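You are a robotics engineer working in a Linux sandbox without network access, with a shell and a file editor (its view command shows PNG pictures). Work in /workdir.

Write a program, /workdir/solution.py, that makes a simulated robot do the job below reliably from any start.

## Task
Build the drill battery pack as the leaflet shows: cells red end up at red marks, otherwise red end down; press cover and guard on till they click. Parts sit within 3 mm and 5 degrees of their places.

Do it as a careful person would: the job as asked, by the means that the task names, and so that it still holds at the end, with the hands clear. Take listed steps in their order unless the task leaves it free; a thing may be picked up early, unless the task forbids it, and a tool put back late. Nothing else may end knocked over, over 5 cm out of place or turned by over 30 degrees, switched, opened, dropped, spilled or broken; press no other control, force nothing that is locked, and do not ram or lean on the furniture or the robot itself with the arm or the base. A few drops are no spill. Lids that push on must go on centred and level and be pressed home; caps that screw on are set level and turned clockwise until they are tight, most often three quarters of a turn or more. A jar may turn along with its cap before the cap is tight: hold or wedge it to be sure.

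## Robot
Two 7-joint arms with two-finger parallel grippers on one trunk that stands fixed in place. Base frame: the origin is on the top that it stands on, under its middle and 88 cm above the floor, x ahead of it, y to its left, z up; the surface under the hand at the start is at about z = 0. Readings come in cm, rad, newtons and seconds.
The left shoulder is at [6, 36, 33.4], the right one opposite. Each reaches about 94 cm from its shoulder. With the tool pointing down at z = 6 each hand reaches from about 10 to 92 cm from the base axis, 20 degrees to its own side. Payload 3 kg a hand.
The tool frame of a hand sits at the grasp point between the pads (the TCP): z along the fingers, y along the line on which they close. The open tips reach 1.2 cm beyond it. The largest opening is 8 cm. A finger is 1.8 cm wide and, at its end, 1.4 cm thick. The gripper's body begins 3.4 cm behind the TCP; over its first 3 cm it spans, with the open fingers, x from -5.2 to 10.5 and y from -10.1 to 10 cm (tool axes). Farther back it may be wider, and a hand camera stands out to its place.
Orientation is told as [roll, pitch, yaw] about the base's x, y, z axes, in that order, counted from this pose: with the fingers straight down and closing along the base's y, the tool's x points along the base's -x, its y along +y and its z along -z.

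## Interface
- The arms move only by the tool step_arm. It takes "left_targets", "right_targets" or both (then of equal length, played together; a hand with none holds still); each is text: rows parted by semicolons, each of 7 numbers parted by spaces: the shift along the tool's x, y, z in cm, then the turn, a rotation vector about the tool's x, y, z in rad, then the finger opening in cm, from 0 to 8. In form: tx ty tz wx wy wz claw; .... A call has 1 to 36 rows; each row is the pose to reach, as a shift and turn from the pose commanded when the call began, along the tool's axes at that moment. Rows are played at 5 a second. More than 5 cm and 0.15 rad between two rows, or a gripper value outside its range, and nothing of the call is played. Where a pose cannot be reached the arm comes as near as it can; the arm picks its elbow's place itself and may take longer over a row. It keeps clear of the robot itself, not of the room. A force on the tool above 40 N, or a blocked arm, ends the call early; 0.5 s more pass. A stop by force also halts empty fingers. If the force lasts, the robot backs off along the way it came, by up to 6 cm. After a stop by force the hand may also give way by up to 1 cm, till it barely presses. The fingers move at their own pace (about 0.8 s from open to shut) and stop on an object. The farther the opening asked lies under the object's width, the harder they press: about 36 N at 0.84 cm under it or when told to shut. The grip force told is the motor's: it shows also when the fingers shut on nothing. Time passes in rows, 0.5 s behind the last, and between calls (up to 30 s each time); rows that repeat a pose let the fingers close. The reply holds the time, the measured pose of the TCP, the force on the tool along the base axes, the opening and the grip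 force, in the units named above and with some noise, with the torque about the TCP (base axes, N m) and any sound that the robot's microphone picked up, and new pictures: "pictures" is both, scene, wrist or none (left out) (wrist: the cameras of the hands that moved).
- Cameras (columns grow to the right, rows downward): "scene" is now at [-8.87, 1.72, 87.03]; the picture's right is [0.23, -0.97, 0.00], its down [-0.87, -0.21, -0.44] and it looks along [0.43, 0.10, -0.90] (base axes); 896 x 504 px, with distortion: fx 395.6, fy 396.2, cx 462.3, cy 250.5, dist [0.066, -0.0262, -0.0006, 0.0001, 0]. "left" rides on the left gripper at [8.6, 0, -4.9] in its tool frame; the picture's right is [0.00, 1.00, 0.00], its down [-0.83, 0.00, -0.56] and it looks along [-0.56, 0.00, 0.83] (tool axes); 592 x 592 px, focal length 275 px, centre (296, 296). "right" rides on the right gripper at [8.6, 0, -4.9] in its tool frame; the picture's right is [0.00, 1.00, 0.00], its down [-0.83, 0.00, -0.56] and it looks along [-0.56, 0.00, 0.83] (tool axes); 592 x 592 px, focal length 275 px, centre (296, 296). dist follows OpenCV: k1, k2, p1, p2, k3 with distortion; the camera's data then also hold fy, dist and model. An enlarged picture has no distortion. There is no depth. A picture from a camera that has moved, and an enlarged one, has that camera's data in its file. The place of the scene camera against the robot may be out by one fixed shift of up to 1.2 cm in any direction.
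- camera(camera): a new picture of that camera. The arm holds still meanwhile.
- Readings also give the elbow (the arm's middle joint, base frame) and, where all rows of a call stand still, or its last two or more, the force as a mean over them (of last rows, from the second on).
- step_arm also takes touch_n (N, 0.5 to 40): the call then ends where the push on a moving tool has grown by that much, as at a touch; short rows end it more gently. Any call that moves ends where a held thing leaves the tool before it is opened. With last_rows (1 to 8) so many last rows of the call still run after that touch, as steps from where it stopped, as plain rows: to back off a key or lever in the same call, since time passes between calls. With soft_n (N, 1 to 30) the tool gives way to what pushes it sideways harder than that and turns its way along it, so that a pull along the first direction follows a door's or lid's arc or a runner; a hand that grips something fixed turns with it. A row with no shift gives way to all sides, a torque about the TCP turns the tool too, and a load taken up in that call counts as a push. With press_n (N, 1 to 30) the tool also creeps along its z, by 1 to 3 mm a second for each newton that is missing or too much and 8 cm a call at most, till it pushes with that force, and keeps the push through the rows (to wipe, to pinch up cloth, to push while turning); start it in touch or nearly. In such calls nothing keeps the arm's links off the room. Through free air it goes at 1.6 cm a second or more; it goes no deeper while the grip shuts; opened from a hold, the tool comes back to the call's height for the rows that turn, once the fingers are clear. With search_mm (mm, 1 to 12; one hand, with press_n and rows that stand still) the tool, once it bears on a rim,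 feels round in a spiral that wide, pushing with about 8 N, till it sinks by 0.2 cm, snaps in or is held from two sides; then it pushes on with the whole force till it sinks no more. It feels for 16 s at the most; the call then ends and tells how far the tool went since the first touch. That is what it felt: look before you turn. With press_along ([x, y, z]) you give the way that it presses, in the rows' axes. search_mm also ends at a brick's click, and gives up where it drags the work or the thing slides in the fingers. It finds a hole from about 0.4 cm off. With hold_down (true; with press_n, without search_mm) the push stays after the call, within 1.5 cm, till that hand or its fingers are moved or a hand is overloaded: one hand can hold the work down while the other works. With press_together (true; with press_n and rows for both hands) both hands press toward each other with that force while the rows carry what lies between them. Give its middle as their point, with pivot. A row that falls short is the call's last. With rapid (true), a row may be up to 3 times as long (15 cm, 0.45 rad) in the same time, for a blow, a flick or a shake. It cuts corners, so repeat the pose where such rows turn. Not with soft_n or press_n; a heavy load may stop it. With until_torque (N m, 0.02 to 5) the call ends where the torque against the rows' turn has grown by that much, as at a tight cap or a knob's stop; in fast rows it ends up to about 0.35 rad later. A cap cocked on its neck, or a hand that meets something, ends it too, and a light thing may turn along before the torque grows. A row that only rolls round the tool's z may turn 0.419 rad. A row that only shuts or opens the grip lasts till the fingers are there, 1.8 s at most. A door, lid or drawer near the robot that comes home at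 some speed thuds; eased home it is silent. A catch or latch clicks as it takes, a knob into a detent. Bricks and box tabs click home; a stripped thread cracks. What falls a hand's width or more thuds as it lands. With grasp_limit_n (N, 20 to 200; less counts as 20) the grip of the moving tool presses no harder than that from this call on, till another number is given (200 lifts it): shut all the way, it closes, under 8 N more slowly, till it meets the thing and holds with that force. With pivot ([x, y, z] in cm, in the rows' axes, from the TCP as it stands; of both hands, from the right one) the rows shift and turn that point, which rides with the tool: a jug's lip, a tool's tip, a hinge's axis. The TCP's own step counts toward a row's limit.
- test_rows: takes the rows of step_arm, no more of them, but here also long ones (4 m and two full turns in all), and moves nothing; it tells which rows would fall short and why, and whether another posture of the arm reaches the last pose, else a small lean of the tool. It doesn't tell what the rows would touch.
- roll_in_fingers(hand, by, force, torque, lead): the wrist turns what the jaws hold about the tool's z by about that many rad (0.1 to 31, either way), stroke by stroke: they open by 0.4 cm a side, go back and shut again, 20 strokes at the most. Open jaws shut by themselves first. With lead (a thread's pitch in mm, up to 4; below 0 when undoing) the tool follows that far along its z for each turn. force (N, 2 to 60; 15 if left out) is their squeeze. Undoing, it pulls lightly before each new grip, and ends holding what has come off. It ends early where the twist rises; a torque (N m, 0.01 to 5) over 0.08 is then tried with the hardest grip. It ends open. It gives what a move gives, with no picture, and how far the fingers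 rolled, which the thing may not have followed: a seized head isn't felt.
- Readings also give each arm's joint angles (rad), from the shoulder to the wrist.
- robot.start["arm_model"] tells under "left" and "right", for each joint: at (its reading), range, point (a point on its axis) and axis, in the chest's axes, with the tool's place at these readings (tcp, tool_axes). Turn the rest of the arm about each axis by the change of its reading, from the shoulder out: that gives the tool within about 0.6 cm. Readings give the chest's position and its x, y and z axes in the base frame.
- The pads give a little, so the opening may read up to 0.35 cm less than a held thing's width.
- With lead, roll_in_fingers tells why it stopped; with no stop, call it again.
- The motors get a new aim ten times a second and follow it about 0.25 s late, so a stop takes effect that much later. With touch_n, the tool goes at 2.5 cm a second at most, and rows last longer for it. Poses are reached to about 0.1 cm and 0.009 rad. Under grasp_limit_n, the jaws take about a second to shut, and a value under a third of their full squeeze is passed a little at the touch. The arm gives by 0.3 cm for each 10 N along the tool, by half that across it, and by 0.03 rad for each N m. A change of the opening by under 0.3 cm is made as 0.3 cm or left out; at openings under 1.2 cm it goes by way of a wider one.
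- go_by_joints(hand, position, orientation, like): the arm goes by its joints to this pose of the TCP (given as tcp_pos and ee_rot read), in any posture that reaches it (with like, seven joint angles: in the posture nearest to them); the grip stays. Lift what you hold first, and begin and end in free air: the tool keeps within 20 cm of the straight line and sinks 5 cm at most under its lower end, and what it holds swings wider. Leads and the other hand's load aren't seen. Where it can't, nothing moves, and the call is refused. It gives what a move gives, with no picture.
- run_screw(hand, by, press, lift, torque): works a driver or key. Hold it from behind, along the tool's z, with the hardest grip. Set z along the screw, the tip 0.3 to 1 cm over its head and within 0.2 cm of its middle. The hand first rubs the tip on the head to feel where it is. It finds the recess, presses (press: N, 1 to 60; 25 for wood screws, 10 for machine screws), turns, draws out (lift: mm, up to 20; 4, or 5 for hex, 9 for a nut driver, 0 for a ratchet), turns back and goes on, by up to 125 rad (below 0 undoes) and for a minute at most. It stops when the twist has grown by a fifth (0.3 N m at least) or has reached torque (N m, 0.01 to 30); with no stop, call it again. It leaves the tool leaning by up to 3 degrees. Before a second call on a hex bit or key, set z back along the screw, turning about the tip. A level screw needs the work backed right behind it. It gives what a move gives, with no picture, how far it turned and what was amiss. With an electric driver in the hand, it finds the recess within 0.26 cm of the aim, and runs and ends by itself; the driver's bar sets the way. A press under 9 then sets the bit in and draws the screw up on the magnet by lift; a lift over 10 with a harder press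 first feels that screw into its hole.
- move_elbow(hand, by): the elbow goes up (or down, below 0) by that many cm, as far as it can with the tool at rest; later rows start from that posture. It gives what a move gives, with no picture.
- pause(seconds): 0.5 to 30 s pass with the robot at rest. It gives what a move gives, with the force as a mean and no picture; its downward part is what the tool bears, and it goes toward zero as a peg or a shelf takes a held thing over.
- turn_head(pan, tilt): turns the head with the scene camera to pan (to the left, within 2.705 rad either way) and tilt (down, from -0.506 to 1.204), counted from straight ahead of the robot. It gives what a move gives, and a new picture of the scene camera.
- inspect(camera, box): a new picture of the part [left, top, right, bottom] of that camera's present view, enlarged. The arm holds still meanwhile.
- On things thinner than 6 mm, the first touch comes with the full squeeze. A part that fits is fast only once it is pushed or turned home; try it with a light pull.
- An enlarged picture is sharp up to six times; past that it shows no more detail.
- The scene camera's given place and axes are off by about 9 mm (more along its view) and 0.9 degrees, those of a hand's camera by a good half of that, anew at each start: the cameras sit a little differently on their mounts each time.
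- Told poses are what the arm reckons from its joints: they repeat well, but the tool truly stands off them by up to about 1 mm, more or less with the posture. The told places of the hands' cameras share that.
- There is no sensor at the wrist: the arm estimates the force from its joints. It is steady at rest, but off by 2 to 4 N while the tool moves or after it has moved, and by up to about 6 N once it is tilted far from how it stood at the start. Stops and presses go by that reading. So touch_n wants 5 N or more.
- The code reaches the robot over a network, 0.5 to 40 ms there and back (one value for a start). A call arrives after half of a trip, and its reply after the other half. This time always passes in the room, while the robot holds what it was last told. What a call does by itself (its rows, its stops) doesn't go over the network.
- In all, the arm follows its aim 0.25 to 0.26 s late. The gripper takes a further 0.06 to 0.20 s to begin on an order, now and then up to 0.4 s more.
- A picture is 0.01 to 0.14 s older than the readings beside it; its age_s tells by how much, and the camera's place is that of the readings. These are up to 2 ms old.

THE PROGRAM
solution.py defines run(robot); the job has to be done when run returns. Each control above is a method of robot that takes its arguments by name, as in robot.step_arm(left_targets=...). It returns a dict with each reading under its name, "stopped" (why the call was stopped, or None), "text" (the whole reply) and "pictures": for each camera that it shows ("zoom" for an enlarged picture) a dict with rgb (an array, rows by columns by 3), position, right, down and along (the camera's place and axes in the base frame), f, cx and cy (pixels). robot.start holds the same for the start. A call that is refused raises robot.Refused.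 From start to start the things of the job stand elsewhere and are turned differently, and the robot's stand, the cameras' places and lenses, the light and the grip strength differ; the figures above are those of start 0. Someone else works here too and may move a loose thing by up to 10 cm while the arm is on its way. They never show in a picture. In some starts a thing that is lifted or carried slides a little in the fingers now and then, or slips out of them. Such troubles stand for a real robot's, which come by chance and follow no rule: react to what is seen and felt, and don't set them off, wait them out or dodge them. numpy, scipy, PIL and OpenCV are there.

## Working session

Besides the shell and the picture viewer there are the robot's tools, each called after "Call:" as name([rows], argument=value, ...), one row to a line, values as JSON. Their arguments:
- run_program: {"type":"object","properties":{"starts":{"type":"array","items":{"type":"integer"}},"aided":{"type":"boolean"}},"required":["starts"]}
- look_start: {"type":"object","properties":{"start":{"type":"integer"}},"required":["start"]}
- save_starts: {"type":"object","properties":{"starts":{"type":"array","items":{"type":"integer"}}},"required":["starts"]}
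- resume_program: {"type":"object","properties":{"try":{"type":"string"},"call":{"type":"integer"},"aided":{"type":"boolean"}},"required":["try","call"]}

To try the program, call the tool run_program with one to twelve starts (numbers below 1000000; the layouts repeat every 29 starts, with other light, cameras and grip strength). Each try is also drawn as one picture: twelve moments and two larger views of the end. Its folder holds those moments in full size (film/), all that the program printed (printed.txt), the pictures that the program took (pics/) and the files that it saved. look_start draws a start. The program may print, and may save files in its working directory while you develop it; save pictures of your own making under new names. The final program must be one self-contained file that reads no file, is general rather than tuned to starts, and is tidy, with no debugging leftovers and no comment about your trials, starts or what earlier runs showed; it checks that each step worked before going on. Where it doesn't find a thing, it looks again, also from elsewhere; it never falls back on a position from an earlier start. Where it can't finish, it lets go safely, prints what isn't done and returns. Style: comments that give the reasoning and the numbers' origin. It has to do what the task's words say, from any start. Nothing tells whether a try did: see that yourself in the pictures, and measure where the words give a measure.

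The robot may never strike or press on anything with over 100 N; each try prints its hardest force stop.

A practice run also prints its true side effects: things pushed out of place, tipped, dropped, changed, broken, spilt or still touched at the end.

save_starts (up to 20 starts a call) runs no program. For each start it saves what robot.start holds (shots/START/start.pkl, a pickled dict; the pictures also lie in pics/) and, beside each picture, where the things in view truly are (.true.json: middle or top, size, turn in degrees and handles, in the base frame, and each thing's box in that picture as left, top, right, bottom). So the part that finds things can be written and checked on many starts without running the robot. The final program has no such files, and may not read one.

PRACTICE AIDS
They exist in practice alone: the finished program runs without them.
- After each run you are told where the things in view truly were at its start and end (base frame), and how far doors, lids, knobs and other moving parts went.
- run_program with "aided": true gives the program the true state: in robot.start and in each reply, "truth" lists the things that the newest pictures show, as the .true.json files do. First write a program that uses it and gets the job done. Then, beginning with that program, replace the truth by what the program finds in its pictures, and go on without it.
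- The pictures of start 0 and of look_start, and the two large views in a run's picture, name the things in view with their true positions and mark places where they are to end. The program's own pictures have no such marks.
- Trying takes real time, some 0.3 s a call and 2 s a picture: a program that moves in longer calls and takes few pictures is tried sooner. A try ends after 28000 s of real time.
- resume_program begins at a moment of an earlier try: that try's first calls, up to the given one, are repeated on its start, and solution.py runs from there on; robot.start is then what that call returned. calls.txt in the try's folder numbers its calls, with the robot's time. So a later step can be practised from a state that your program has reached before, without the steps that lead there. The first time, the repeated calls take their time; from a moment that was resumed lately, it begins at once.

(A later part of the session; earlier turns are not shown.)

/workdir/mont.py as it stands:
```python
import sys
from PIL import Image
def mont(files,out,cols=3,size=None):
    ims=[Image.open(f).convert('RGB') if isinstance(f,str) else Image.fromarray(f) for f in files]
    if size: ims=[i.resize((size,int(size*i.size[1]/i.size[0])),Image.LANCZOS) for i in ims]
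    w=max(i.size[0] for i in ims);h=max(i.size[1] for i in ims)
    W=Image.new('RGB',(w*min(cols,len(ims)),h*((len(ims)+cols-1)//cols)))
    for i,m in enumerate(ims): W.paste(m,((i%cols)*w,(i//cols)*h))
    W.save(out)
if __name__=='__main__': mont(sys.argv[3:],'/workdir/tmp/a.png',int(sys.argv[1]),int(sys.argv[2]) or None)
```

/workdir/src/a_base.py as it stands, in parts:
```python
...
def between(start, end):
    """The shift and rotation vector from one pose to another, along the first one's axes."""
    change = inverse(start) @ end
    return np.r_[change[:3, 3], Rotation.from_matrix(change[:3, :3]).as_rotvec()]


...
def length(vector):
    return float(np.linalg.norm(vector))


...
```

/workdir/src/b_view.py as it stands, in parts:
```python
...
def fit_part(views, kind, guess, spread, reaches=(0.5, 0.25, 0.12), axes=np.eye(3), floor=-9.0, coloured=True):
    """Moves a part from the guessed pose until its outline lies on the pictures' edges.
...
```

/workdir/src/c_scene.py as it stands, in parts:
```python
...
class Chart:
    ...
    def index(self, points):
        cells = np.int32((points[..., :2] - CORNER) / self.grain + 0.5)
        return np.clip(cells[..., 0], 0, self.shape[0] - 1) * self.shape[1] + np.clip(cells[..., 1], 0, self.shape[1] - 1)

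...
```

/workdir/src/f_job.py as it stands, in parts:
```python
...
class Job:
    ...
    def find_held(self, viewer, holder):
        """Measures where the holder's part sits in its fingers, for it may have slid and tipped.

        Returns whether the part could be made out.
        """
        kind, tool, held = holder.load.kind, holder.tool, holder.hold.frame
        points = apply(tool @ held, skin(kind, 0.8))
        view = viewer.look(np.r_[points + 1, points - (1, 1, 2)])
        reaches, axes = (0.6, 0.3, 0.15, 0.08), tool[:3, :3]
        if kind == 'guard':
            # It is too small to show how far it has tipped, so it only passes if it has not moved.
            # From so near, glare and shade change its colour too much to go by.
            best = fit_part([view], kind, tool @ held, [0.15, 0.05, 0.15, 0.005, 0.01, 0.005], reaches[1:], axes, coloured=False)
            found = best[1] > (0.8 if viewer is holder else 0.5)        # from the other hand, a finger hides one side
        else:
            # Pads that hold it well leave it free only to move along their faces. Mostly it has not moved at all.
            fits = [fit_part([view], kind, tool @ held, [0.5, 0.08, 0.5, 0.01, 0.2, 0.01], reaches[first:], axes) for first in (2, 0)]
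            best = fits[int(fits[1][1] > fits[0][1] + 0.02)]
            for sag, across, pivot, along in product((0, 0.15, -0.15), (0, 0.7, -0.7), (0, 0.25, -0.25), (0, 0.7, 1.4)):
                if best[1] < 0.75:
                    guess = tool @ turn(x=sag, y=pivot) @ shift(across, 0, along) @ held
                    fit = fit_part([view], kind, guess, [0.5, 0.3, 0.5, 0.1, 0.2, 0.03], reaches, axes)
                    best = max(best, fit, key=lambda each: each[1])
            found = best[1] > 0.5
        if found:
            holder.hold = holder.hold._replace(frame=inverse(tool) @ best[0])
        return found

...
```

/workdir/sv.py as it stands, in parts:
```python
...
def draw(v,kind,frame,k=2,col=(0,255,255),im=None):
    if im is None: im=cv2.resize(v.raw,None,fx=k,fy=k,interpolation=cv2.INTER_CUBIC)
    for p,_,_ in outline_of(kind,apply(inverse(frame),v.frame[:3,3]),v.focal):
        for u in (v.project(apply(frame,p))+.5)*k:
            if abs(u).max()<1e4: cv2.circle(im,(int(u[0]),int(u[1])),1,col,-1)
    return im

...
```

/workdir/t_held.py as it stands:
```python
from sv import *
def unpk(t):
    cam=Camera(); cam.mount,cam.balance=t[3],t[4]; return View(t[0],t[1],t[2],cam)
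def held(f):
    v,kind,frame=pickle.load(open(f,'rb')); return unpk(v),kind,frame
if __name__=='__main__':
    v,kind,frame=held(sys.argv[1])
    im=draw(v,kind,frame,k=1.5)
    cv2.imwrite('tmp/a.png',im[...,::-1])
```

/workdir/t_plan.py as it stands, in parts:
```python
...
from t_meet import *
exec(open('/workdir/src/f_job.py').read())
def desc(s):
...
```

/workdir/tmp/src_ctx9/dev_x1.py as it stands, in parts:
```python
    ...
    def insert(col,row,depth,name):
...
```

```bash
cd /workdir; (python t_find.py first all 033_ > tmp/f1.txt 2>&1 &); for k in 178 179; do echo == $k; grep -v '^  #' runs/038_start$k/log.txt | cut -c1-200 | awk '/route.*guard/{p=1} p' | grep -v "cells \[" | awk '/route.*(cell|plate|cover)/{q=0} /route.*guard/{q=1} q' ; done; grep -B6 -A3 'TROUBLE' runs/038_start178/log.txt | cut -c1-220
```

```text
== 178
 route 8.8 guard [35.4 18.3  0.9] [ 0. -0.  1.] l c4.5 tilt0.25 yaw-37 gap 1.4 -> l c0.3 tilt0.25 yaw180
  refit 0.97 [-0.028  0.071  0.011] [-0.    -0.    -0.004]
 ASIDE
  lowered -0.05 [ 0.007  0.039  0.049  0.001  0.001 -0.005]
STEP plate after call 233 cpu 75
 route 2.3 guard [48.4 33.4  0. ] [0. 0. 1.] l c1.1 tilt0.25 yaw180 gap 1.4 -> l c0.9 tilt0.25 yaw-0
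  refit 1.00 [-0.031 -0.008 -0.001] [-0.     0.     0.014]
 TROUBLE the left hand did not get hold of the guard
 TROUBLE the right hand has no clear way
 found False []
 found True [('gu', 49.7, 24.9, 1.0)]
STEP guard after call 306 cpu 94
 route 8.3 guard [49.7 24.9 -0. ] [-0.  0.  1.] l c3.5 tilt0.75 yaw93 gap 1.4 -> l c0.1 tilt0.75 yaw-90
  refit 0.82 [-0.038  0.131  0.005] [-0.     0.    -0.004]
  held 1.00 (1) [ 0.027  0.001 -0.033] [ 0.004  0.007 -0.003]
  lowered 0.06 [ 0.061 -0.007 -0.021 -0.002 -0.001  0.002]
  pushed None part z 6.01 [0.32, 0.45, 0.31]
  pushed None part z 6.03 [0.26, 0.4, 0.33]
  press_home True
END cpu 106
== 179
 route 2.6 guard [44.6 44.7  0. ] [0. 0. 1.] l c1.3 tilt0.25 yaw13 gap 1.4 -> l c1.1 tilt0.25 yaw180
  refit 0.53 [0.593 0.015 0.006] [ 0.    -0.     0.021]
  held 0.41 (1) [0. 0. 0.] [0. 0. 0.]
 TROUBLE the guard cannot be made out in the left hand
 ASIDE
  lowered -0.03 [ 0.036  0.027  0.017  0.    -0.001  0.002]
STEP guard after call 268 cpu 75
 route 1.5 guard [26.1 -8.6  0.9] [0. 0. 1.] r c0.9 tilt0.00 yaw-0 gap 1.4 -> r c0.6 tilt0.00 yaw-0
  refit 0.97 [ 0.902 -0.132  0.003] [ 0.     0.    -0.021]
  held 0.75 (1) [0. 0. 0.] [0. 0. 0.]
 TROUBLE the guard cannot be made out in the right hand
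 ASIDE
  lowered -0.08 [-0.04   0.03   0.08   0.     0.    -0.004]
STEP guard after call 290 cpu 77
 route 1.2 guard [36.4 -5.6  0.9] [0. 0. 1.] r c0.6 tilt0.00 yaw-0 gap 1.4 -> r c0.6 tilt0.00 yaw-0
  refit 0.97 [ 0.066 -0.02  -0.002] [-0.     0.     0.006]
  held 0.76 (1) [0. 0. 0.] [0. 0. 0.]
 TROUBLE the guard cannot be made out in the right hand
 ASIDE
  lowered -0.02 [-0.08   0.02   0.02   0.002 -0.002  0.   ]
STEP guard after call 310 cpu 79
 route 1.2 guard [36.4 -5.6  0.9] [0. 0. 1.] r c0.6 tilt0.00 yaw-0 gap 1.4 -> r c0.6 tilt0.00 yaw-0
  refit 1.00 [ 0.058 -0.019 -0.004] [-0.    -0.    -0.002]
  held 1.00 (1) [ 0.01  -0.021 -0.006] [-0.001 -0.02  -0.001]
  lowered -0.00 [-0.033  0.044  0.002 -0.001 -0.001  0.003]
  pushed None part z 5.96 [0.0, -0.17, 0.01]
  pushed None part z 5.96 [0.16, -0.26, 0.01]
  press_home True
END cpu 80
  #273 510.1 step l [48.34 33.36  7.6 ] o4.75 F [2.4, 2.2, 2.7] q [ 0.1  0.2 -0.1  2.8 -0.1 -0.1 -3. ]  
  #274 camera
  refit 1.00 [-0.031 -0.008 -0.001] [-0.     0.     0.014]
  #276 513.5 step l [48.37 33.4   1.63] o4.75 F [1.3, 0.9, 2.3] q [ 0.2  0.5 -0.1  2.7 -0.1 -0.3 -2.9] {'touch_n': 8} 
  #277 514.9 step l [48.37 33.4   1.62] o0.00 F [1.2, 1.1, 2.2] q [ 0.2  0.5 -0.1  2.7 -0.1 -0.3 -2.9]  
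  #278 516.2 step l [48.37 33.41  1.61] o4.43 F [1.1, 1.0, 2.2] q [ 0.2  0.5 -0.1  2.7 -0.1 -0.3 -2.9]  
 TROUBLE the left hand did not get hold of the guard
  #280 518.3 step l [48.28 33.41 22.  ] o4.43 F [1.8, 1.0, 1.2] q [ 0.1 -0.3 -0.1  2.8 -0.1  0.4 -3. ]  
  #281 519.9 go_b l [33.97 16.21 37.99] o4.43 F [2.5, 0.4, 1.8] q [ 0.5 -0.8  0.1  2.7 -0.1  1.  -2.5]  
  #282 523.0 go_b l [27.95 55.84 47.99] o4.43 F [1.4, 0.4, 0.6] q [-0.7 -0.8 -0.   2.4  0.   1.6 -0.7]  
  #283 525.0 go_b r [ 34.01 -16.16  38.03] o3.98 F [0.2, -2.5, -0.7] q [-0.3 -0.9  0.7  2.5  0.5  1.4  0.1]  
  #284 529.4 go_b r [ 34.03 -16.18  38.04] o3.98 F [-0.4, 0.0, 1.6] q [ 0.6 -0.7  0.   2.6 -0.   1.2 -2.5]  
  #285 534.5 go_b r [ 34.05 -16.18  38.03] o3.98 F [0.5, -1.7, 0.2] q [ 0.6 -0.7 -0.   2.6 -0.   1.2  0.6]  
  #287 535.9 step r [ 34.05 -16.19  38.03] o3.98 F [0.6, -1.8, 0.1] q [ 0.6 -0.7 -0.   2.6 -0.   1.2  0.6]  
  #288 move_elbow
 TROUBLE the right hand has no clear way
  #289 541.4 go_b r [39.32  7.97 30.06] o3.98 F [1.8, -1.3, 2.5] q [ 0.7  0.   0.2  2.1 -0.   1.  -2.2]  
  #290 camera
  #291 543.0 go_b r [ 37.85 -13.07  30.02] o3.98 F [1.3, 1.3, 2.3] q [ 0.6 -0.4 -0.   2.6  0.   1.  -1.9]  
```

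```bash
cd /workdir && grep -B9 -A2 'TROUBLE' runs/038_start185/log.txt | cut -c1-200;  grep -B9 -A8 'TROUBLE the left hand has no room' runs/038_start191/log.txt | cut -c1-200; grep -c 'no clear way' runs/038_*/log.txt runs/033_*/log.txt | tr '\n' ' '
```

```text
  #186 311.5 step l [25.61  5.34 16.02] o2.84 F [1.8, 0.8, 0.7] q [ 0.8 -0.2  0.2  2.8  0.1  0.5 -0.6]  
STEP (2, -1) after call 186 cpu 48
 route 9.3 cell [34.4 46.8  1.1] [ 0.05  1.   -0.  ] r c3.7 tilt0.45 yaw90 gap 1.4 -> l c0.9 tilt0.00 yaw-90
  #187 316.5 go_b l [28.   55.79 48.  ] o2.84 F [2.1, -0.8, 2.2] q [-0.7 -0.8  0.   2.4  0.   1.6 -0.7]  
  #188 318.5 go_b r [ 33.99 -16.16  38.  ] o3.65 F [0.7, -0.9, -0.1] q [-0.3 -0.9  0.7  2.5  0.5  1.4  0.1]  
  #189 321.1 go_b r [ 34.04 -16.19  38.03] o3.65 F [0.0, -0.4, -0.4] q [ 0.8 -0.9 -0.3  2.8  0.1  0.9 -1. ]  
  #190 324.2 go_b r [ 34.02 -16.21  38.  ] o3.65 F [-0.2, 0.8, -0.8] q [ 0.6 -0.7 -0.   2.6 -0.   1.2  0.6]  
  #192 325.7 step r [ 34.   -16.22  37.98] o3.65 F [-0.3, 1.0, -0.8] q [ 0.6 -0.7 -0.   2.6 -0.   1.2  0.6]  
  #193 move_elbow
 TROUBLE the right hand has no clear way
STEP (2, -1) after call 193 cpu 50
 route 10.0 cell [34.4 46.8  1.1] [ 0.05  1.   -0.  ] l c4.7 tilt0.37 yaw86 gap 1.4 -> r c1.4 tilt0.00 yaw-90
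  #221 camera
  refit 0.80 [ 0.193 -0.108  0.006] [0.    0.    0.004]
  #223 384.8 step l [28.19 46.44  4.8 ] o3.64 F [-2.0, -1.6, -0.2] q [-0.3  0.1  0.1  2.9 -0.9  0.7 -0.2] {'touch_n': 8} 
  #224 386.1 step l [28.19 46.44  4.81] o2.13 F [-1.3, -1.1, -0.3] q [-0.3  0.1  0.1  2.9 -0.9  0.7 -0.2]  
  #226 387.8 step l [28.26 46.46 16.02] o2.13 F [-1.5, -0.4, -3.8] q [-0.2 -0.4  0.1  3.  -0.6  1.  -0.5]  
  #227 391.2 go_b l [25.65  7.73 15.95] o2.13 F [-2.5, -0.7, -2.4] q [ 1.1  0.  -0.   2.5 -0.3  1.2 -0.3]  
  #228 392.3 step l [25.67  7.86 11.13] o2.13 F [-2.5, -1.8, -1.3] q [ 1.1  0.2 -0.   2.5 -0.3  1.1 -0.2]  
  #229 inspect
  held 0.85 (2) [ 0.202  0.002 -0.136] [-0.002 -0.003 -0.002]
 TROUBLE the left hand has no room to set the cell down
 ASIDE
  #231 394.0 step l [25.71  7.77 16.01] o2.13 F [-0.9, -2.2, -2.6] q [ 1.1  0.   0.   2.5 -0.3  1.2 -0.3]  
  go_by_joints REFUSED it found no way there; nothing moved left [ 29.1 -24.9  16. ] [-0.    0.65  1.57] [ 0.5  0.6  0.6  2.2 -0.7 -0.1 -3.1]
  #233 395.4 step l [25.75  7.85 22.06] o2.13 F [-2.3, -0.8, -3.9] q [ 1.1 -0.1  0.   2.5 -0.3  1.4 -0.3]  
  go_by_joints REFUSED it found no way there; nothing moved left [ 29.1 -24.9  22. ] [-0.    0.65  1.57] [ 0.3  0.5  0.9  2.2 -0.7  0.1 -3.1]
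  #235 396.9 step l [25.67  7.8  29.94] o2.13 F [-0.9, -1.1, -2.8] q [ 1.1 -0.2  0.   2.4 -0.3  1.6 -0.4]  
  #236 401.3 go_b l [ 29.12 -24.93  30.02] o2.13 F [-0.6, 1.5, -2.1] q [-0.1  0.5  1.2  2.2 -0.7  0.3 -3.1]  
  #237 403.6 step l [ 29.14 -24.94   8.63] o2.13 F [-0.6, 2.0, -2.1] q [ 0.8  0.7  0.3  2.  -1.  -0.2 -2.8]  
runs/038_start178/log.txt:1 runs/038_start179/log.txt:0 runs/038_start180/log.txt:0 runs/038_start181/log.txt:0 runs/038_start183/log.txt:0 runs/038_start184/log.txt:0 runs/038_start185/log.txt:1 runs/038_start186/log.txt:1 runs/038_start189/log.txt:6 runs/038_start190/log.txt:1 runs/038_start191/log.txt:0 runs/038_start192/log.txt:0 runs/033_start174/log.txt:0 runs/033_start175/log.txt:0 runs/033_start176/log.txt:0 runs/033_start177/log.txt:0 runs/033_start182/log.txt:0 runs/033_start187/log.txt:1 runs/033_start188/log.txt:0 runs/033_start193/log.txt:1 runs/033_start194/log.txt:1 runs/033_start200/log.txt:0 runs/033_start201/log.txt:0 runs/033_start202/log.txt:0 
```

```bash
cd /workdir && ls runs/038_start179/*.pkl; cat t_held.py | head -40; cat pic.py; grep -n -B3 'held 0.41\|held 0.7[56]\|refit 0.53' runs/038_start179/log.txt | cut -c1-200
```

```text
runs/038_start179/held226.pkl
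runs/038_start179/held242.pkl
runs/038_start179/held261.pkl
runs/038_start179/held283.pkl
runs/038_start179/held303.pkl
runs/038_start179/held323.pkl
runs/038_start179/state040.pkl
runs/038_start179/state211.pkl
runs/038_start179/state230.pkl
runs/038_start179/state248.pkl
runs/038_start179/state268.pkl
runs/038_start179/state290.pkl
runs/038_start179/state310.pkl
runs/038_start179/views040.pkl
from sv import *
def unpk(t):
    cam=Camera(); cam.mount,cam.balance=t[3],t[4]; return View(t[0],t[1],t[2],cam)
def held(f):
    v,kind,frame=pickle.load(open(f,'rb')); return unpk(v),kind,frame
if __name__=='__main__':
    v,kind,frame=held(sys.argv[1])
    im=draw(v,kind,frame,k=1.5)
    cv2.imwrite('tmp/a.png',im[...,::-1])
# pic.py RUN N... : paths of the pictures taken by my calls N (log numbering)
import sys,re,glob
run='/workdir/runs/'+sys.argv[1]
calls=[int(m.group(1)) for m in re.finditer(r'^  #(\d+) (camera|inspect)',open(run+'/log.txt').read(),re.M)]
pics=[p for p in sorted(glob.glob(run+'/pics/*.png')) if '/000_' not in p]
print(' '.join(pics[calls.index(int(n))] for n in sys.argv[2:]))
296-  #251 427.6 go_b l [44.67 44.72 21.99] o3.15 F [-0.5, 1.9, 2.9] q [-0.2 -0.4  0.   2.9  0.   0.4 -0. ]  
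297-  #252 429.3 step l [44.61 44.75  7.67] o4.77 F [0.8, -0.9, 3.8] q [-0.2  0.2 -0.   2.9 -0.  -0.1  0. ]  
298-  #253 camera
299:  refit 0.53 [0.593 0.015 0.006] [ 0.    -0.     0.021]
--
303-  #259 441.2 go_b l [27.69 10.24 40.01] o3.36 F [0.3, 2.0, 1.6] q [ 0.8 -0.6 -0.   2.4  0.2  1.5 -2.4]  
304-  #260 443.7 step l [27.78 10.48 13.94] o3.36 F [0.3, -0.3, 3.3] q [ 0.8 -0.2 -0.   2.8  0.3  0.7 -2.6]  
305-  #261 inspect
306:  held 0.41 (1) [0. 0. 0.] [0. 0. 0.]
--
328-  #281 474.7 go_b r [27.7  10.36 15.96] o3.34 F [0.3, -0.5, -0.9] q [ 1.   0.2  0.1  2.4 -0.   0.6  1.2]  
329-  #282 475.6 step r [27.69 10.3  13.92] o3.34 F [-1.2, 0.3, 2.3] q [ 1.   0.2  0.1  2.4 -0.   0.6  1.2]  
330-  #283 inspect
331:  held 0.75 (1) [0. 0. 0.] [0. 0. 0.]
--
351-  #301 497.4 go_b r [27.64 10.37 16.02] o3.34 F [0.5, -1.4, 0.7] q [ 1.   0.2  0.1  2.4 -0.   0.6  1.2]  
352-  #302 498.2 step r [27.68 10.3  13.94] o3.34 F [-0.6, -0.8, 0.5] q [ 1.   0.2  0.1  2.4 -0.   0.6  1.2]  
353-  #303 inspect
354:  held 0.76 (1) [0. 0. 0.] [0. 0. 0.]
```

```bash
cd /workdir && cat > tmp/h4.py <<'E'
import sys; sys.path.insert(0,'/workdir')
from t_held import *
ims=[]
for f in sys.argv[1:]:
    v,kind,frame=held(f); im=draw(v,kind,frame,k=1.0); ims.append(cv2.resize(im,(450,450)))
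cv2.imwrite('tmp/a.png',np.hstack(ims)[...,::-1])
E
python tmp/h4.py runs/038_start179/held{261,283,303,323}.pkl; cp tmp/a.png tmp/b.png; python mont.py 2 500 $(python pic.py 038_start179 253); cat tmp/f1.txt
```

```text
(no output)
```

View /workdir/tmp/b.png

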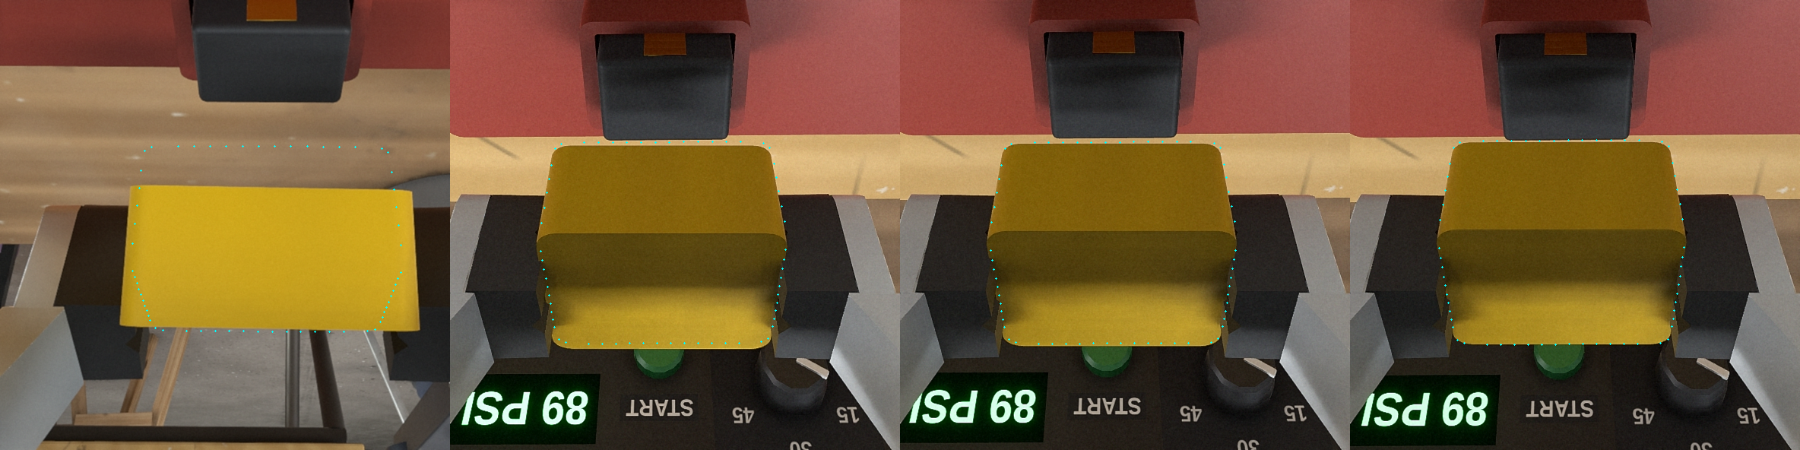

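View /workdir/tmp/a.png

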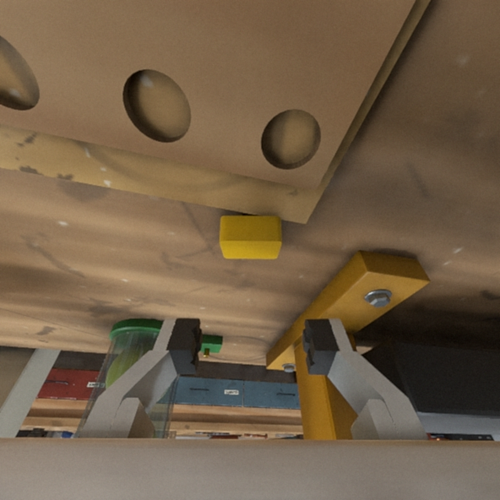

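```bash
cd /workdir && cat > tmp/h5.py <<'E'
import sys; sys.path.insert(0,'/workdir')
from t_held import *
import glob
for f in sorted(glob.glob('runs/03[0-9]_*/held*.pkl')):
    v,kind,frame=held(f)
    if kind!='guard': continue
    out=[]
    for spread,reaches in (([0.15, 0.05, 0.15, 0.005, 0.01, 0.005],(0.3,0.15,0.08)),([0.15, 0.05, 0.15, 0.005, 0.01, 0.005],(0.15,0.08)),([0.15, 0.05, 0.15, 0.01, 0.05, 0.01],(0.3,0.15,0.08))):
        fr,sh=fit_part([v],kind,frame,spread,reaches,v.tool[:3,:3],coloured=False)
        d=between(v.tool,fr)[:3]-between(v.tool,frame)[:3]
        out.append('%.2f %s r%.3f'%(sh,d.round(2),length(between(frame,fr)[3:])))
    print(f[5:],*out,sep=' | ')
E
python tmp/h5.py; cat tmp/f1.txt
```

```text
033_start174/held336.pkl | 1.00 [-0.01 -0.    0.  ] r0.001 | 1.00 [-0.01 -0.    0.  ] r0.001 | 1.00 [-0.01 -0.    0.  ] r0.002
033_start175/held260.pkl | 1.00 [-0.01 -0.    0.01] r0.001 | 1.00 [-0.01 -0.    0.01] r0.001 | 1.00 [-0.01 -0.    0.01] r0.002
033_start176/held300.pkl | 1.00 [ 0. -0.  0.] r0.002 | 1.00 [ 0. -0.  0.] r0.002 | 1.00 [-0.  0.  0.] r0.007
033_start182/held367.pkl | 1.00 [-0.  0.  0.] r0.001 | 1.00 [-0.  0.  0.] r0.001 | 1.00 [-0.  0.  0.] r0.002
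033_start187/held381.pkl | 1.00 [-0.01 -0.    0.  ] r0.003 | 1.00 [-0.01 -0.    0.  ] r0.003 | 1.00 [-0.01 -0.    0.01] r0.005
033_start193/held298.pkl | 1.00 [-0.  0.  0.] r0.004 | 1.00 [-0.  0.  0.] r0.004 | 1.00 [-0.01  0.    0.02] r0.015
033_start194/held415.pkl | 1.00 [-0.01 -0.    0.01] r0.003 | 1.00 [-0.01 -0.    0.01] r0.002 | 1.00 [-0.01 -0.    0.01] r0.004
033_start200/held415.pkl | 1.00 [-0.01  0.    0.01] r0.002 | 1.00 [-0.01  0.    0.01] r0.002 | 1.00 [-0.01  0.    0.01] r0.003
033_start201/held362.pkl | 1.00 [-0.02  0.    0.01] r0.001 | 1.00 [-0.02  0.    0.01] r0.001 | 1.00 [-0.02  0.    0.01] r0.001
033_start202/held311.pkl | 0.97 [-0.06  0.01  0.04] r0.015 | 0.97 [-0.06  0.01  0.04] r0.015 | 0.97 [-0.08  0.01  0.05] r0.022
035_start0/held420.pkl | 1.00 [-0.01 -0.    0.01] r0.003 | 1.00 [-0.01 -0.    0.01] r0.003 | 1.00 [-0.02 -0.    0.01] r0.004
035_start12/held463.pkl | 1.00 [-0.01 -0.    0.01] r0.004 | 1.00 [-0.01 -0.    0.01] r0.004 | 1.00 [-0.02 -0.    0.01] r0.005
035_start5/held389.pkl | 1.00 [-0.01 -0.    0.  ] r0.002 | 1.00 [-0.01  0.    0.  ] r0.002 | 1.00 [-0.01 -0.    0.01] r0.002
038_start178/held318.pkl | 1.00 [0. 0. 0.] r0.002 | 1.00 [0. 0. 0.] r0.002 | 1.00 [0. 0. 0.] r0.003
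038_start179/held261.pkl | 0.41 [0.04 0.01 0.02] r0.006 | 0.41 [0.06 0.04 0.01] r0.006 | 0.44 [0.08 0.   0.02] r0.022
038_start179/held283.pkl | 0.75 [ 0.01 -0.02 -0.08] r0.013 | 0.75 [ 0.02 -0.02 -0.08] r0.016 | 0.88 [-0.03 -0.02 -0.03] r0.067
038_start179/held303.pkl | 0.76 [ 0.   -0.02 -0.03] r0.014 | 1.00 [-0.01 -0.02 -0.03] r0.006 | 0.91 [-0.03 -0.02  0.02] r0.062
038_start179/held323.pkl | 1.00 [-0.02  0.    0.01] r0.006 | 1.00 [-0.02  0.    0.01] r0.006 | 1.00 [-0.03  0.    0.02] r0.010
038_start180/held257.pkl | 1.00 [-0.  0.  0.] r0.003 | 1.00 [-0.  0.  0.] r0.003 | 1.00 [-0.  0.  0.] r0.006
038_start185/held280.pkl | 1.00 [-0.01  0.    0.  ] r0.003 | 1.00 [-0.01  0.    0.  ] r0.003 | 1.00 [-0.01  0.    0.01] r0.004
038_start186/held298.pkl | 1.00 [-0.02  0.    0.01] r0.007 | 1.00 [-0.02  0.    0.01] r0.007 | 1.00 [-0.03  0.    0.02] r0.013
038_start189/held477.pkl | 1.00 [-0.01  0.    0.01] r0.003 | 1.00 [-0.01  0.    0.01] r0.003 | 1.00 [-0.02  0.    0.01] r0.004
038_start190/held325.pkl | 1.00 [-0.01 -0.    0.  ] r0.003 | 1.00 [-0.01 -0.    0.  ] r0.003 | 1.00 [-0.01 -0.    0.01] r0.005
038_start191/held320.pkl | 1.00 [-0. -0.  0.] r0.001 | 1.00 [-0. -0.  0.] r0.001 | 1.00 [-0.01 -0.    0.  ] r0.003
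```

```bash
cd /workdir && cat > tmp/h5.py <<'E'
import sys; sys.path.insert(0,'/workdir')
from t_held import *
import glob
for f in sorted(glob.glob('runs/0[23][0-9]_*/held*.pkl')):
    v,kind,frame=held(f)
    if kind!='guard': continue
    out=[];low=1
    for col,reaches in product((False,True),((0.3,0.15,0.08),(0.15,0.08))):
        fr,sh=fit_part([v],kind,frame,[0.15, 0.05, 0.15, 0.005, 0.01, 0.005],reaches,v.tool[:3,:3],coloured=col)
        d=between(v.tool,fr)[:3]-between(v.tool,frame)[:3]; low=min(low,sh)
        out.append('%.2f %s'%(sh,d.round(2)))
    if low<.9: print(f[5:],*out,sep=' | ')
E
python tmp/h5.py; cat tmp/f1.txt; ps aux | grep t_find | head -2
```

```text
029_start158/held301.pkl | 0.90 [-0.24  0.05  0.2 ] | 0.83 [-0.15  0.03  0.14] | 0.90 [ 0.1  -0.02 -0.09] | 0.83 [ 0.07 -0.01 -0.04]
029_start158/held303.pkl | 0.80 [-0.12  0.02  0.11] | 0.83 [-0.13  0.03  0.13] | 0.33 [ 0.12 -0.02 -0.08] | 0.38 [ 0.12 -0.02 -0.08]
029_start158/held307.pkl | 0.57 [-0. -0. -0.] | 0.57 [-0. -0. -0.] | 0.57 [-0. -0. -0.] | 0.57 [-0. -0. -0.]
029_start159/held251.pkl | 0.85 [ 0.25 -0.01 -0.31] | 0.88 [ 0.02  0.02 -0.02] | 0.78 [ 0.02  0.01 -0.02] | 0.80 [ 0.01  0.01 -0.01]
029_start159/held253.pkl | 0.98 [ 0.09  0.02 -0.06] | 1.00 [ 0.09  0.02 -0.06] | 0.70 [ 0.13  0.04 -0.09] | 0.67 [ 0.07  0.02 -0.05]
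029_start159/held255.pkl | 1.00 [ 0.01  0.   -0.01] | 1.00 [ 0.01  0.   -0.01] | 0.85 [-0. -0.  0.] | 0.85 [-0. -0.  0.]
029_start165/held358.pkl | 0.88 [ 0.2   0.04 -0.15] | 0.83 [ 0.2   0.04 -0.15] | 0.61 [ 0.02 -0.01 -0.02] | 0.82 [ 0.04 -0.01 -0.03]
029_start167/held210.pkl | 0.86 [ 0.02 -0.01 -0.01] | 0.87 [ 0.02 -0.01 -0.01] | 1.00 [-0.01  0.02  0.  ] | 0.89 [-0.01  0.01  0.01]
029_start171/held370.pkl | 1.00 [ 0.08  0.01 -0.06] | 1.00 [ 0.08  0.01 -0.06] | 0.76 [ 0.12  0.   -0.09] | 0.76 [ 0.12  0.   -0.09]
033_start175/held260.pkl | 1.00 [-0.01 -0.    0.01] | 1.00 [-0.01 -0.    0.01] | 0.00 [0. 0. 0.] | 0.00 [0. 0. 0.]
033_start182/held367.pkl | 1.00 [-0.  0.  0.] | 1.00 [-0.  0.  0.] | 0.74 [0. 0. 0.] | 0.74 [ 0.  0. -0.]
033_start194/held415.pkl | 1.00 [-0.01 -0.    0.01] | 1.00 [-0.01 -0.    0.01] | 0.65 [-0.01 -0.    0.01] | 0.62 [-0.   -0.    0.01]
038_start179/held261.pkl | 0.41 [0.04 0.01 0.02] | 0.41 [0.06 0.04 0.01] | 0.44 [-0.01  0.05  0.05] | 0.39 [0.03 0.01 0.02]
038_start179/held283.pkl | 0.75 [ 0.01 -0.02 -0.08] | 0.75 [ 0.02 -0.02 -0.08] | 1.00 [-0.01 -0.02 -0.08] | 1.00 [-0.01 -0.02 -0.07]
038_start179/held303.pkl | 0.76 [ 0.   -0.02 -0.03] | 1.00 [-0.01 -0.02 -0.03] | 1.00 [-0.01 -0.02 -0.03] | 1.00 [-0.01 -0.02 -0.03]
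033_start202 31s n23 min0.64 false0.00 
agent    13005  0.0  0.0   4320  2696 ?        S    17:55   0:00 grep t_find
```

```bash
cd /workdir && python - <<'E'
p='src/f_job.py'; s=open(p).read()
old=s[s.index("            # From so near, glare and shade change its colour too much to go by."):s.index("            found = best[1] > (0.8 if viewer")]
new='''            # From so near, glare and shade may spoil its colour, so it may pass by its edges alone.
            best = max((fit_part([view], kind, tool @ held, [0.15, 0.05, 0.15, 0.005, 0.01, 0.005], reaches[1:], axes, coloured=coloured)
                        for coloured in (True, False)), key=lambda each: each[1])
'''
s=s.replace(old,new); open(p,'w').write(s)
E
cat tmp/hm3.py; ls runs/038_start178/*.pkl;  python tmp/hm3.py runs/038_start178/state040.pkl 44 72 -44 68 2
```

```text
import sys; sys.path.insert(0,'/workdir')
from t_plan import *
sc=scene_of(sys.argv[1]); x0,x1,y0,y1,g=map(float,sys.argv[2:7])
xs=np.arange(x0,x1+.01,g)
for y in np.arange(y0,y1+.01,g):
    i=((np.c_[xs,np.full(len(xs),y)]-CORNER)/sc.GRAIN+.5).astype(int)
    print('%4.1f'%y,' '.join('%4.1f'%v if v else '   .' for v in sc.others[i[:,0],i[:,1]]))
print('    ',' '.join('%4.1f'%v for v in xs))
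runs/038_start178/held247.pkl
runs/038_start178/held262.pkl
runs/038_start178/held318.pkl
runs/038_start178/state040.pkl
runs/038_start178/state233.pkl
runs/038_start178/state251.pkl
runs/038_start178/state268.pkl
runs/038_start178/state306.pkl
runs/038_start178/views040.pkl
runs/038_start178/views296.pkl
runs/038_start178/views306.pkl
-44.0 33.0 33.0 33.0 33.0 99.0 99.0 99.0 99.0 99.0 99.0 99.0 99.0 99.0 99.0 99.0
-42.0 13.0 13.0 33.0 33.0 99.0 99.0 99.0 99.0 99.0 99.0 99.0 99.0 99.0 99.0 99.0
-40.0 15.0 33.0 33.0 33.0 99.0 99.0 99.0 99.0 99.0 99.0 99.0 99.0 99.0 99.0 99.0
-38.0 33.0 33.0 33.0 33.0 99.0 99.0 99.0 99.0 99.0 99.0 99.0 99.0 99.0 99.0 99.0
-36.0 33.0 33.0 33.0 33.0 99.0 99.0 99.0 99.0 99.0 99.0 99.0 99.0 99.0 99.0 99.0
-34.0 33.0 33.0 33.0 33.0 99.0 99.0 99.0 99.0 99.0 99.0 99.0 99.0 99.0 99.0 99.0
-32.0 33.0 33.0 33.0 33.0 99.0 99.0 99.0 99.0 99.0 99.0 99.0 99.0 99.0 99.0 99.0
-30.0 33.0 33.0 33.0 33.0 99.0 99.0 99.0 99.0 99.0 99.0 99.0 99.0 99.0 99.0 99.0
-28.0 33.0 33.0 33.0 33.0 99.0 99.0 99.0 99.0 99.0 99.0 99.0 99.0 99.0 99.0 99.0
-26.0 33.0 33.0 33.0 15.0 13.0    . 99.0 99.0 99.0 99.0 99.0 99.0 99.0 99.0 99.0
-24.0    . 33.0 17.0 15.0 99.0 99.0 99.0 99.0 99.0 99.0 99.0 99.0 99.0 99.0 99.0
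-22.0    .    .    . 33.0 99.0 99.0 99.0 99.0 99.0 99.0 99.0 99.0 99.0 99.0 99.0
-20.0    .    .    .    .    .    . 99.0 99.0 99.0 99.0 99.0 99.0 99.0 99.0 99.0
-18.0    .    .  1.5    .    .    .    . 16.0 18.0 99.0 99.0 99.0 99.0 99.0 99.0
-16.0    .  2.2    .    .    .  9.0    . 18.0 99.0 99.0 99.0 99.0 99.0 99.0 99.0
-14.0    .    .    .    .    .    .    . 99.0 99.0 99.0 99.0 99.0 99.0 99.0 99.0
-12.0    .    .  3.5    .    .    .    .    .  1.5 99.0 99.0 99.0 99.0 99.0 99.0
-10.0    .    .    .    .    .    .    .    .  1.8 99.0 99.0 99.0 99.0 99.0 99.0
-8.0    .    .    .    .    .    .    .  1.0    . 99.0 99.0 99.0 99.0 99.0 99.0
-6.0    .    .    .    .    .    .    .  0.8    . 99.0 99.0 99.0 99.0 99.0 99.0
-4.0    .    .    .    .    . 99.0  2.8    .    . 99.0 99.0 99.0 99.0 99.0 99.0
-2.0    .    .    .    .    .  6.2  3.8    .    . 99.0 99.0 99.0 99.0 99.0 99.0
 0.0    .    .    . 13.0 13.0 13.0 18.0 13.0 11.0 99.0 99.0 99.0 99.0 99.0 99.0
 2.0    .    .  8.0 16.0 14.0 99.0 99.0 14.0 11.0 99.0 99.0 99.0 99.0 99.0 99.0
 4.0    .    . 17.0 17.0 15.0 16.0 99.0 13.0 11.0 99.0 99.0 99.0 99.0 99.0 99.0
 6.0    .    . 16.0 18.0 17.0 17.0 99.0 14.0 11.0 99.0 99.0 99.0 99.0 99.0 99.0
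 8.0    .    .    . 33.0 18.0 17.0 15.0 13.0 11.0  6.0 99.0 99.0 99.0 99.0 99.0
10.0    .    .  6.2 33.0 99.0 17.0 15.0 13.0 11.0  6.0 18.0 99.0 99.0 18.0 17.0
12.0    .    .    . 33.0 99.0 17.0 18.0 13.0 11.0  6.0 18.0    . 99.0 18.0 99.0
14.0    .    .  6.8 33.0 99.0 99.0 18.0 13.0 11.0 99.0 99.0 17.0 99.0 18.0 99.0
16.0    .    .  7.5 33.0 99.0 99.0 18.0 14.0 11.0 99.0 99.0 99.0 99.0 18.0 99.0
18.0    .    .    . 17.0 17.0 17.0 15.0 13.0 11.0 99.0 99.0 18.0 99.0 99.0 99.0
20.0    .    .    . 13.0 13.0 13.0 13.0 13.0    . 99.0 99.0 99.0 99.0 99.0 99.0
22.0    .    .    .    .    .    .    .    .    . 99.0 99.0 99.0 18.0 99.0 99.0
24.0    .    .    .    .    .    .    .    . 99.0 99.0 99.0 99.0 99.0 99.0 17.0
26.0    .    .    .    .    .    .    .    .    . 99.0 99.0 99.0 99.0 18.0 17.0
28.0    .    .    .    .    .    .    .    .    . 99.0 99.0 17.0 99.0 18.0 17.0
30.0    .    .    .    .    .    .    .    .    . 99.0 99.0 17.0 99.0 18.0 17.0
32.0    .    .    .    .    .    .    .    .    . 99.0 99.0 17.0 99.0 99.0 99.0
34.0    .    .    .    .    .    .    .    .    . 99.0 99.0 99.0 99.0 99.0 99.0
36.0    .    .    .    .    .    .    .    .  9.0 99.0 99.0 99.0 99.0 99.0 99.0
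38.0    .    .    .    .    .    .    .    . 99.0 99.0 99.0 99.0 99.0 99.0 99.0
40.0    .    .    .    .    .    .    . 99.0 99.0 99.0 99.0 99.0 99.0 99.0 99.0
42.0    .    .    .    .    .    .    . 99.0 99.0 99.0 99.0 17.0 16.0 18.0 99.0
44.0    .    .    .    .    .    .    . 99.0    . 99.0 99.0 17.0 16.0 18.0 17.0
46.0    .    .    .    .    .    .    .    .    . 99.0 99.0 17.0 16.0 18.0 17.0
48.0    .    .    .    .    .    .    .    .    . 99.0 99.0 17.0 16.0 18.0 17.0
50.0    .    .    .    .    .    .    .    .    . 99.0 99.0 17.0 99.0 18.0 17.0
52.0    .    .    .    .    .    .  9.0 13.0  9.5 99.0 99.0 17.0 16.0 18.0 17.0
54.0    .  5.8  9.0 33.0 99.0 99.0 99.0 99.0 99.0 99.0 99.0 17.0 16.0 18.0 17.0
56.0    .  3.8  5.2 33.0 99.0 99.0 99.0 99.0 99.0 99.0 99.0 99.0 99.0 18.0 17.0
58.0    .    . 33.0 33.0 99.0 99.0 99.0 99.0 99.0 99.0 99.0 99.0 99.0 99.0 99.0
60.0    .    . 33.0 33.0 99.0 99.0 99.0 99.0 99.0 99.0 99.0 99.0 99.0 99.0 99.0
62.0    .    . 33.0 33.0 99.0 99.0 99.0 99.0 99.0 99.0 99.0 99.0 99.0 99.0 99.0
64.0    .    . 33.0 33.0 99.0 99.0 18.0 99.0 99.0 99.0 99.0 99.0 99.0 99.0 99.0
66.0    . 33.0 33.0 33.0 99.0 99.0 18.0 99.0 99.0 99.0 99.0 99.0 99.0 17.0 99.0
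68.0    . 33.0 33.0 33.0 99.0 99.0 18.0 99.0 99.0 99.0 99.0 99.0 99.0 99.0 16.0
     44.0 46.0 48.0 50.0 52.0 54.0 56.0 58.0 60.0 62.0 64.0 66.0 68.0 70.0 72.0
```

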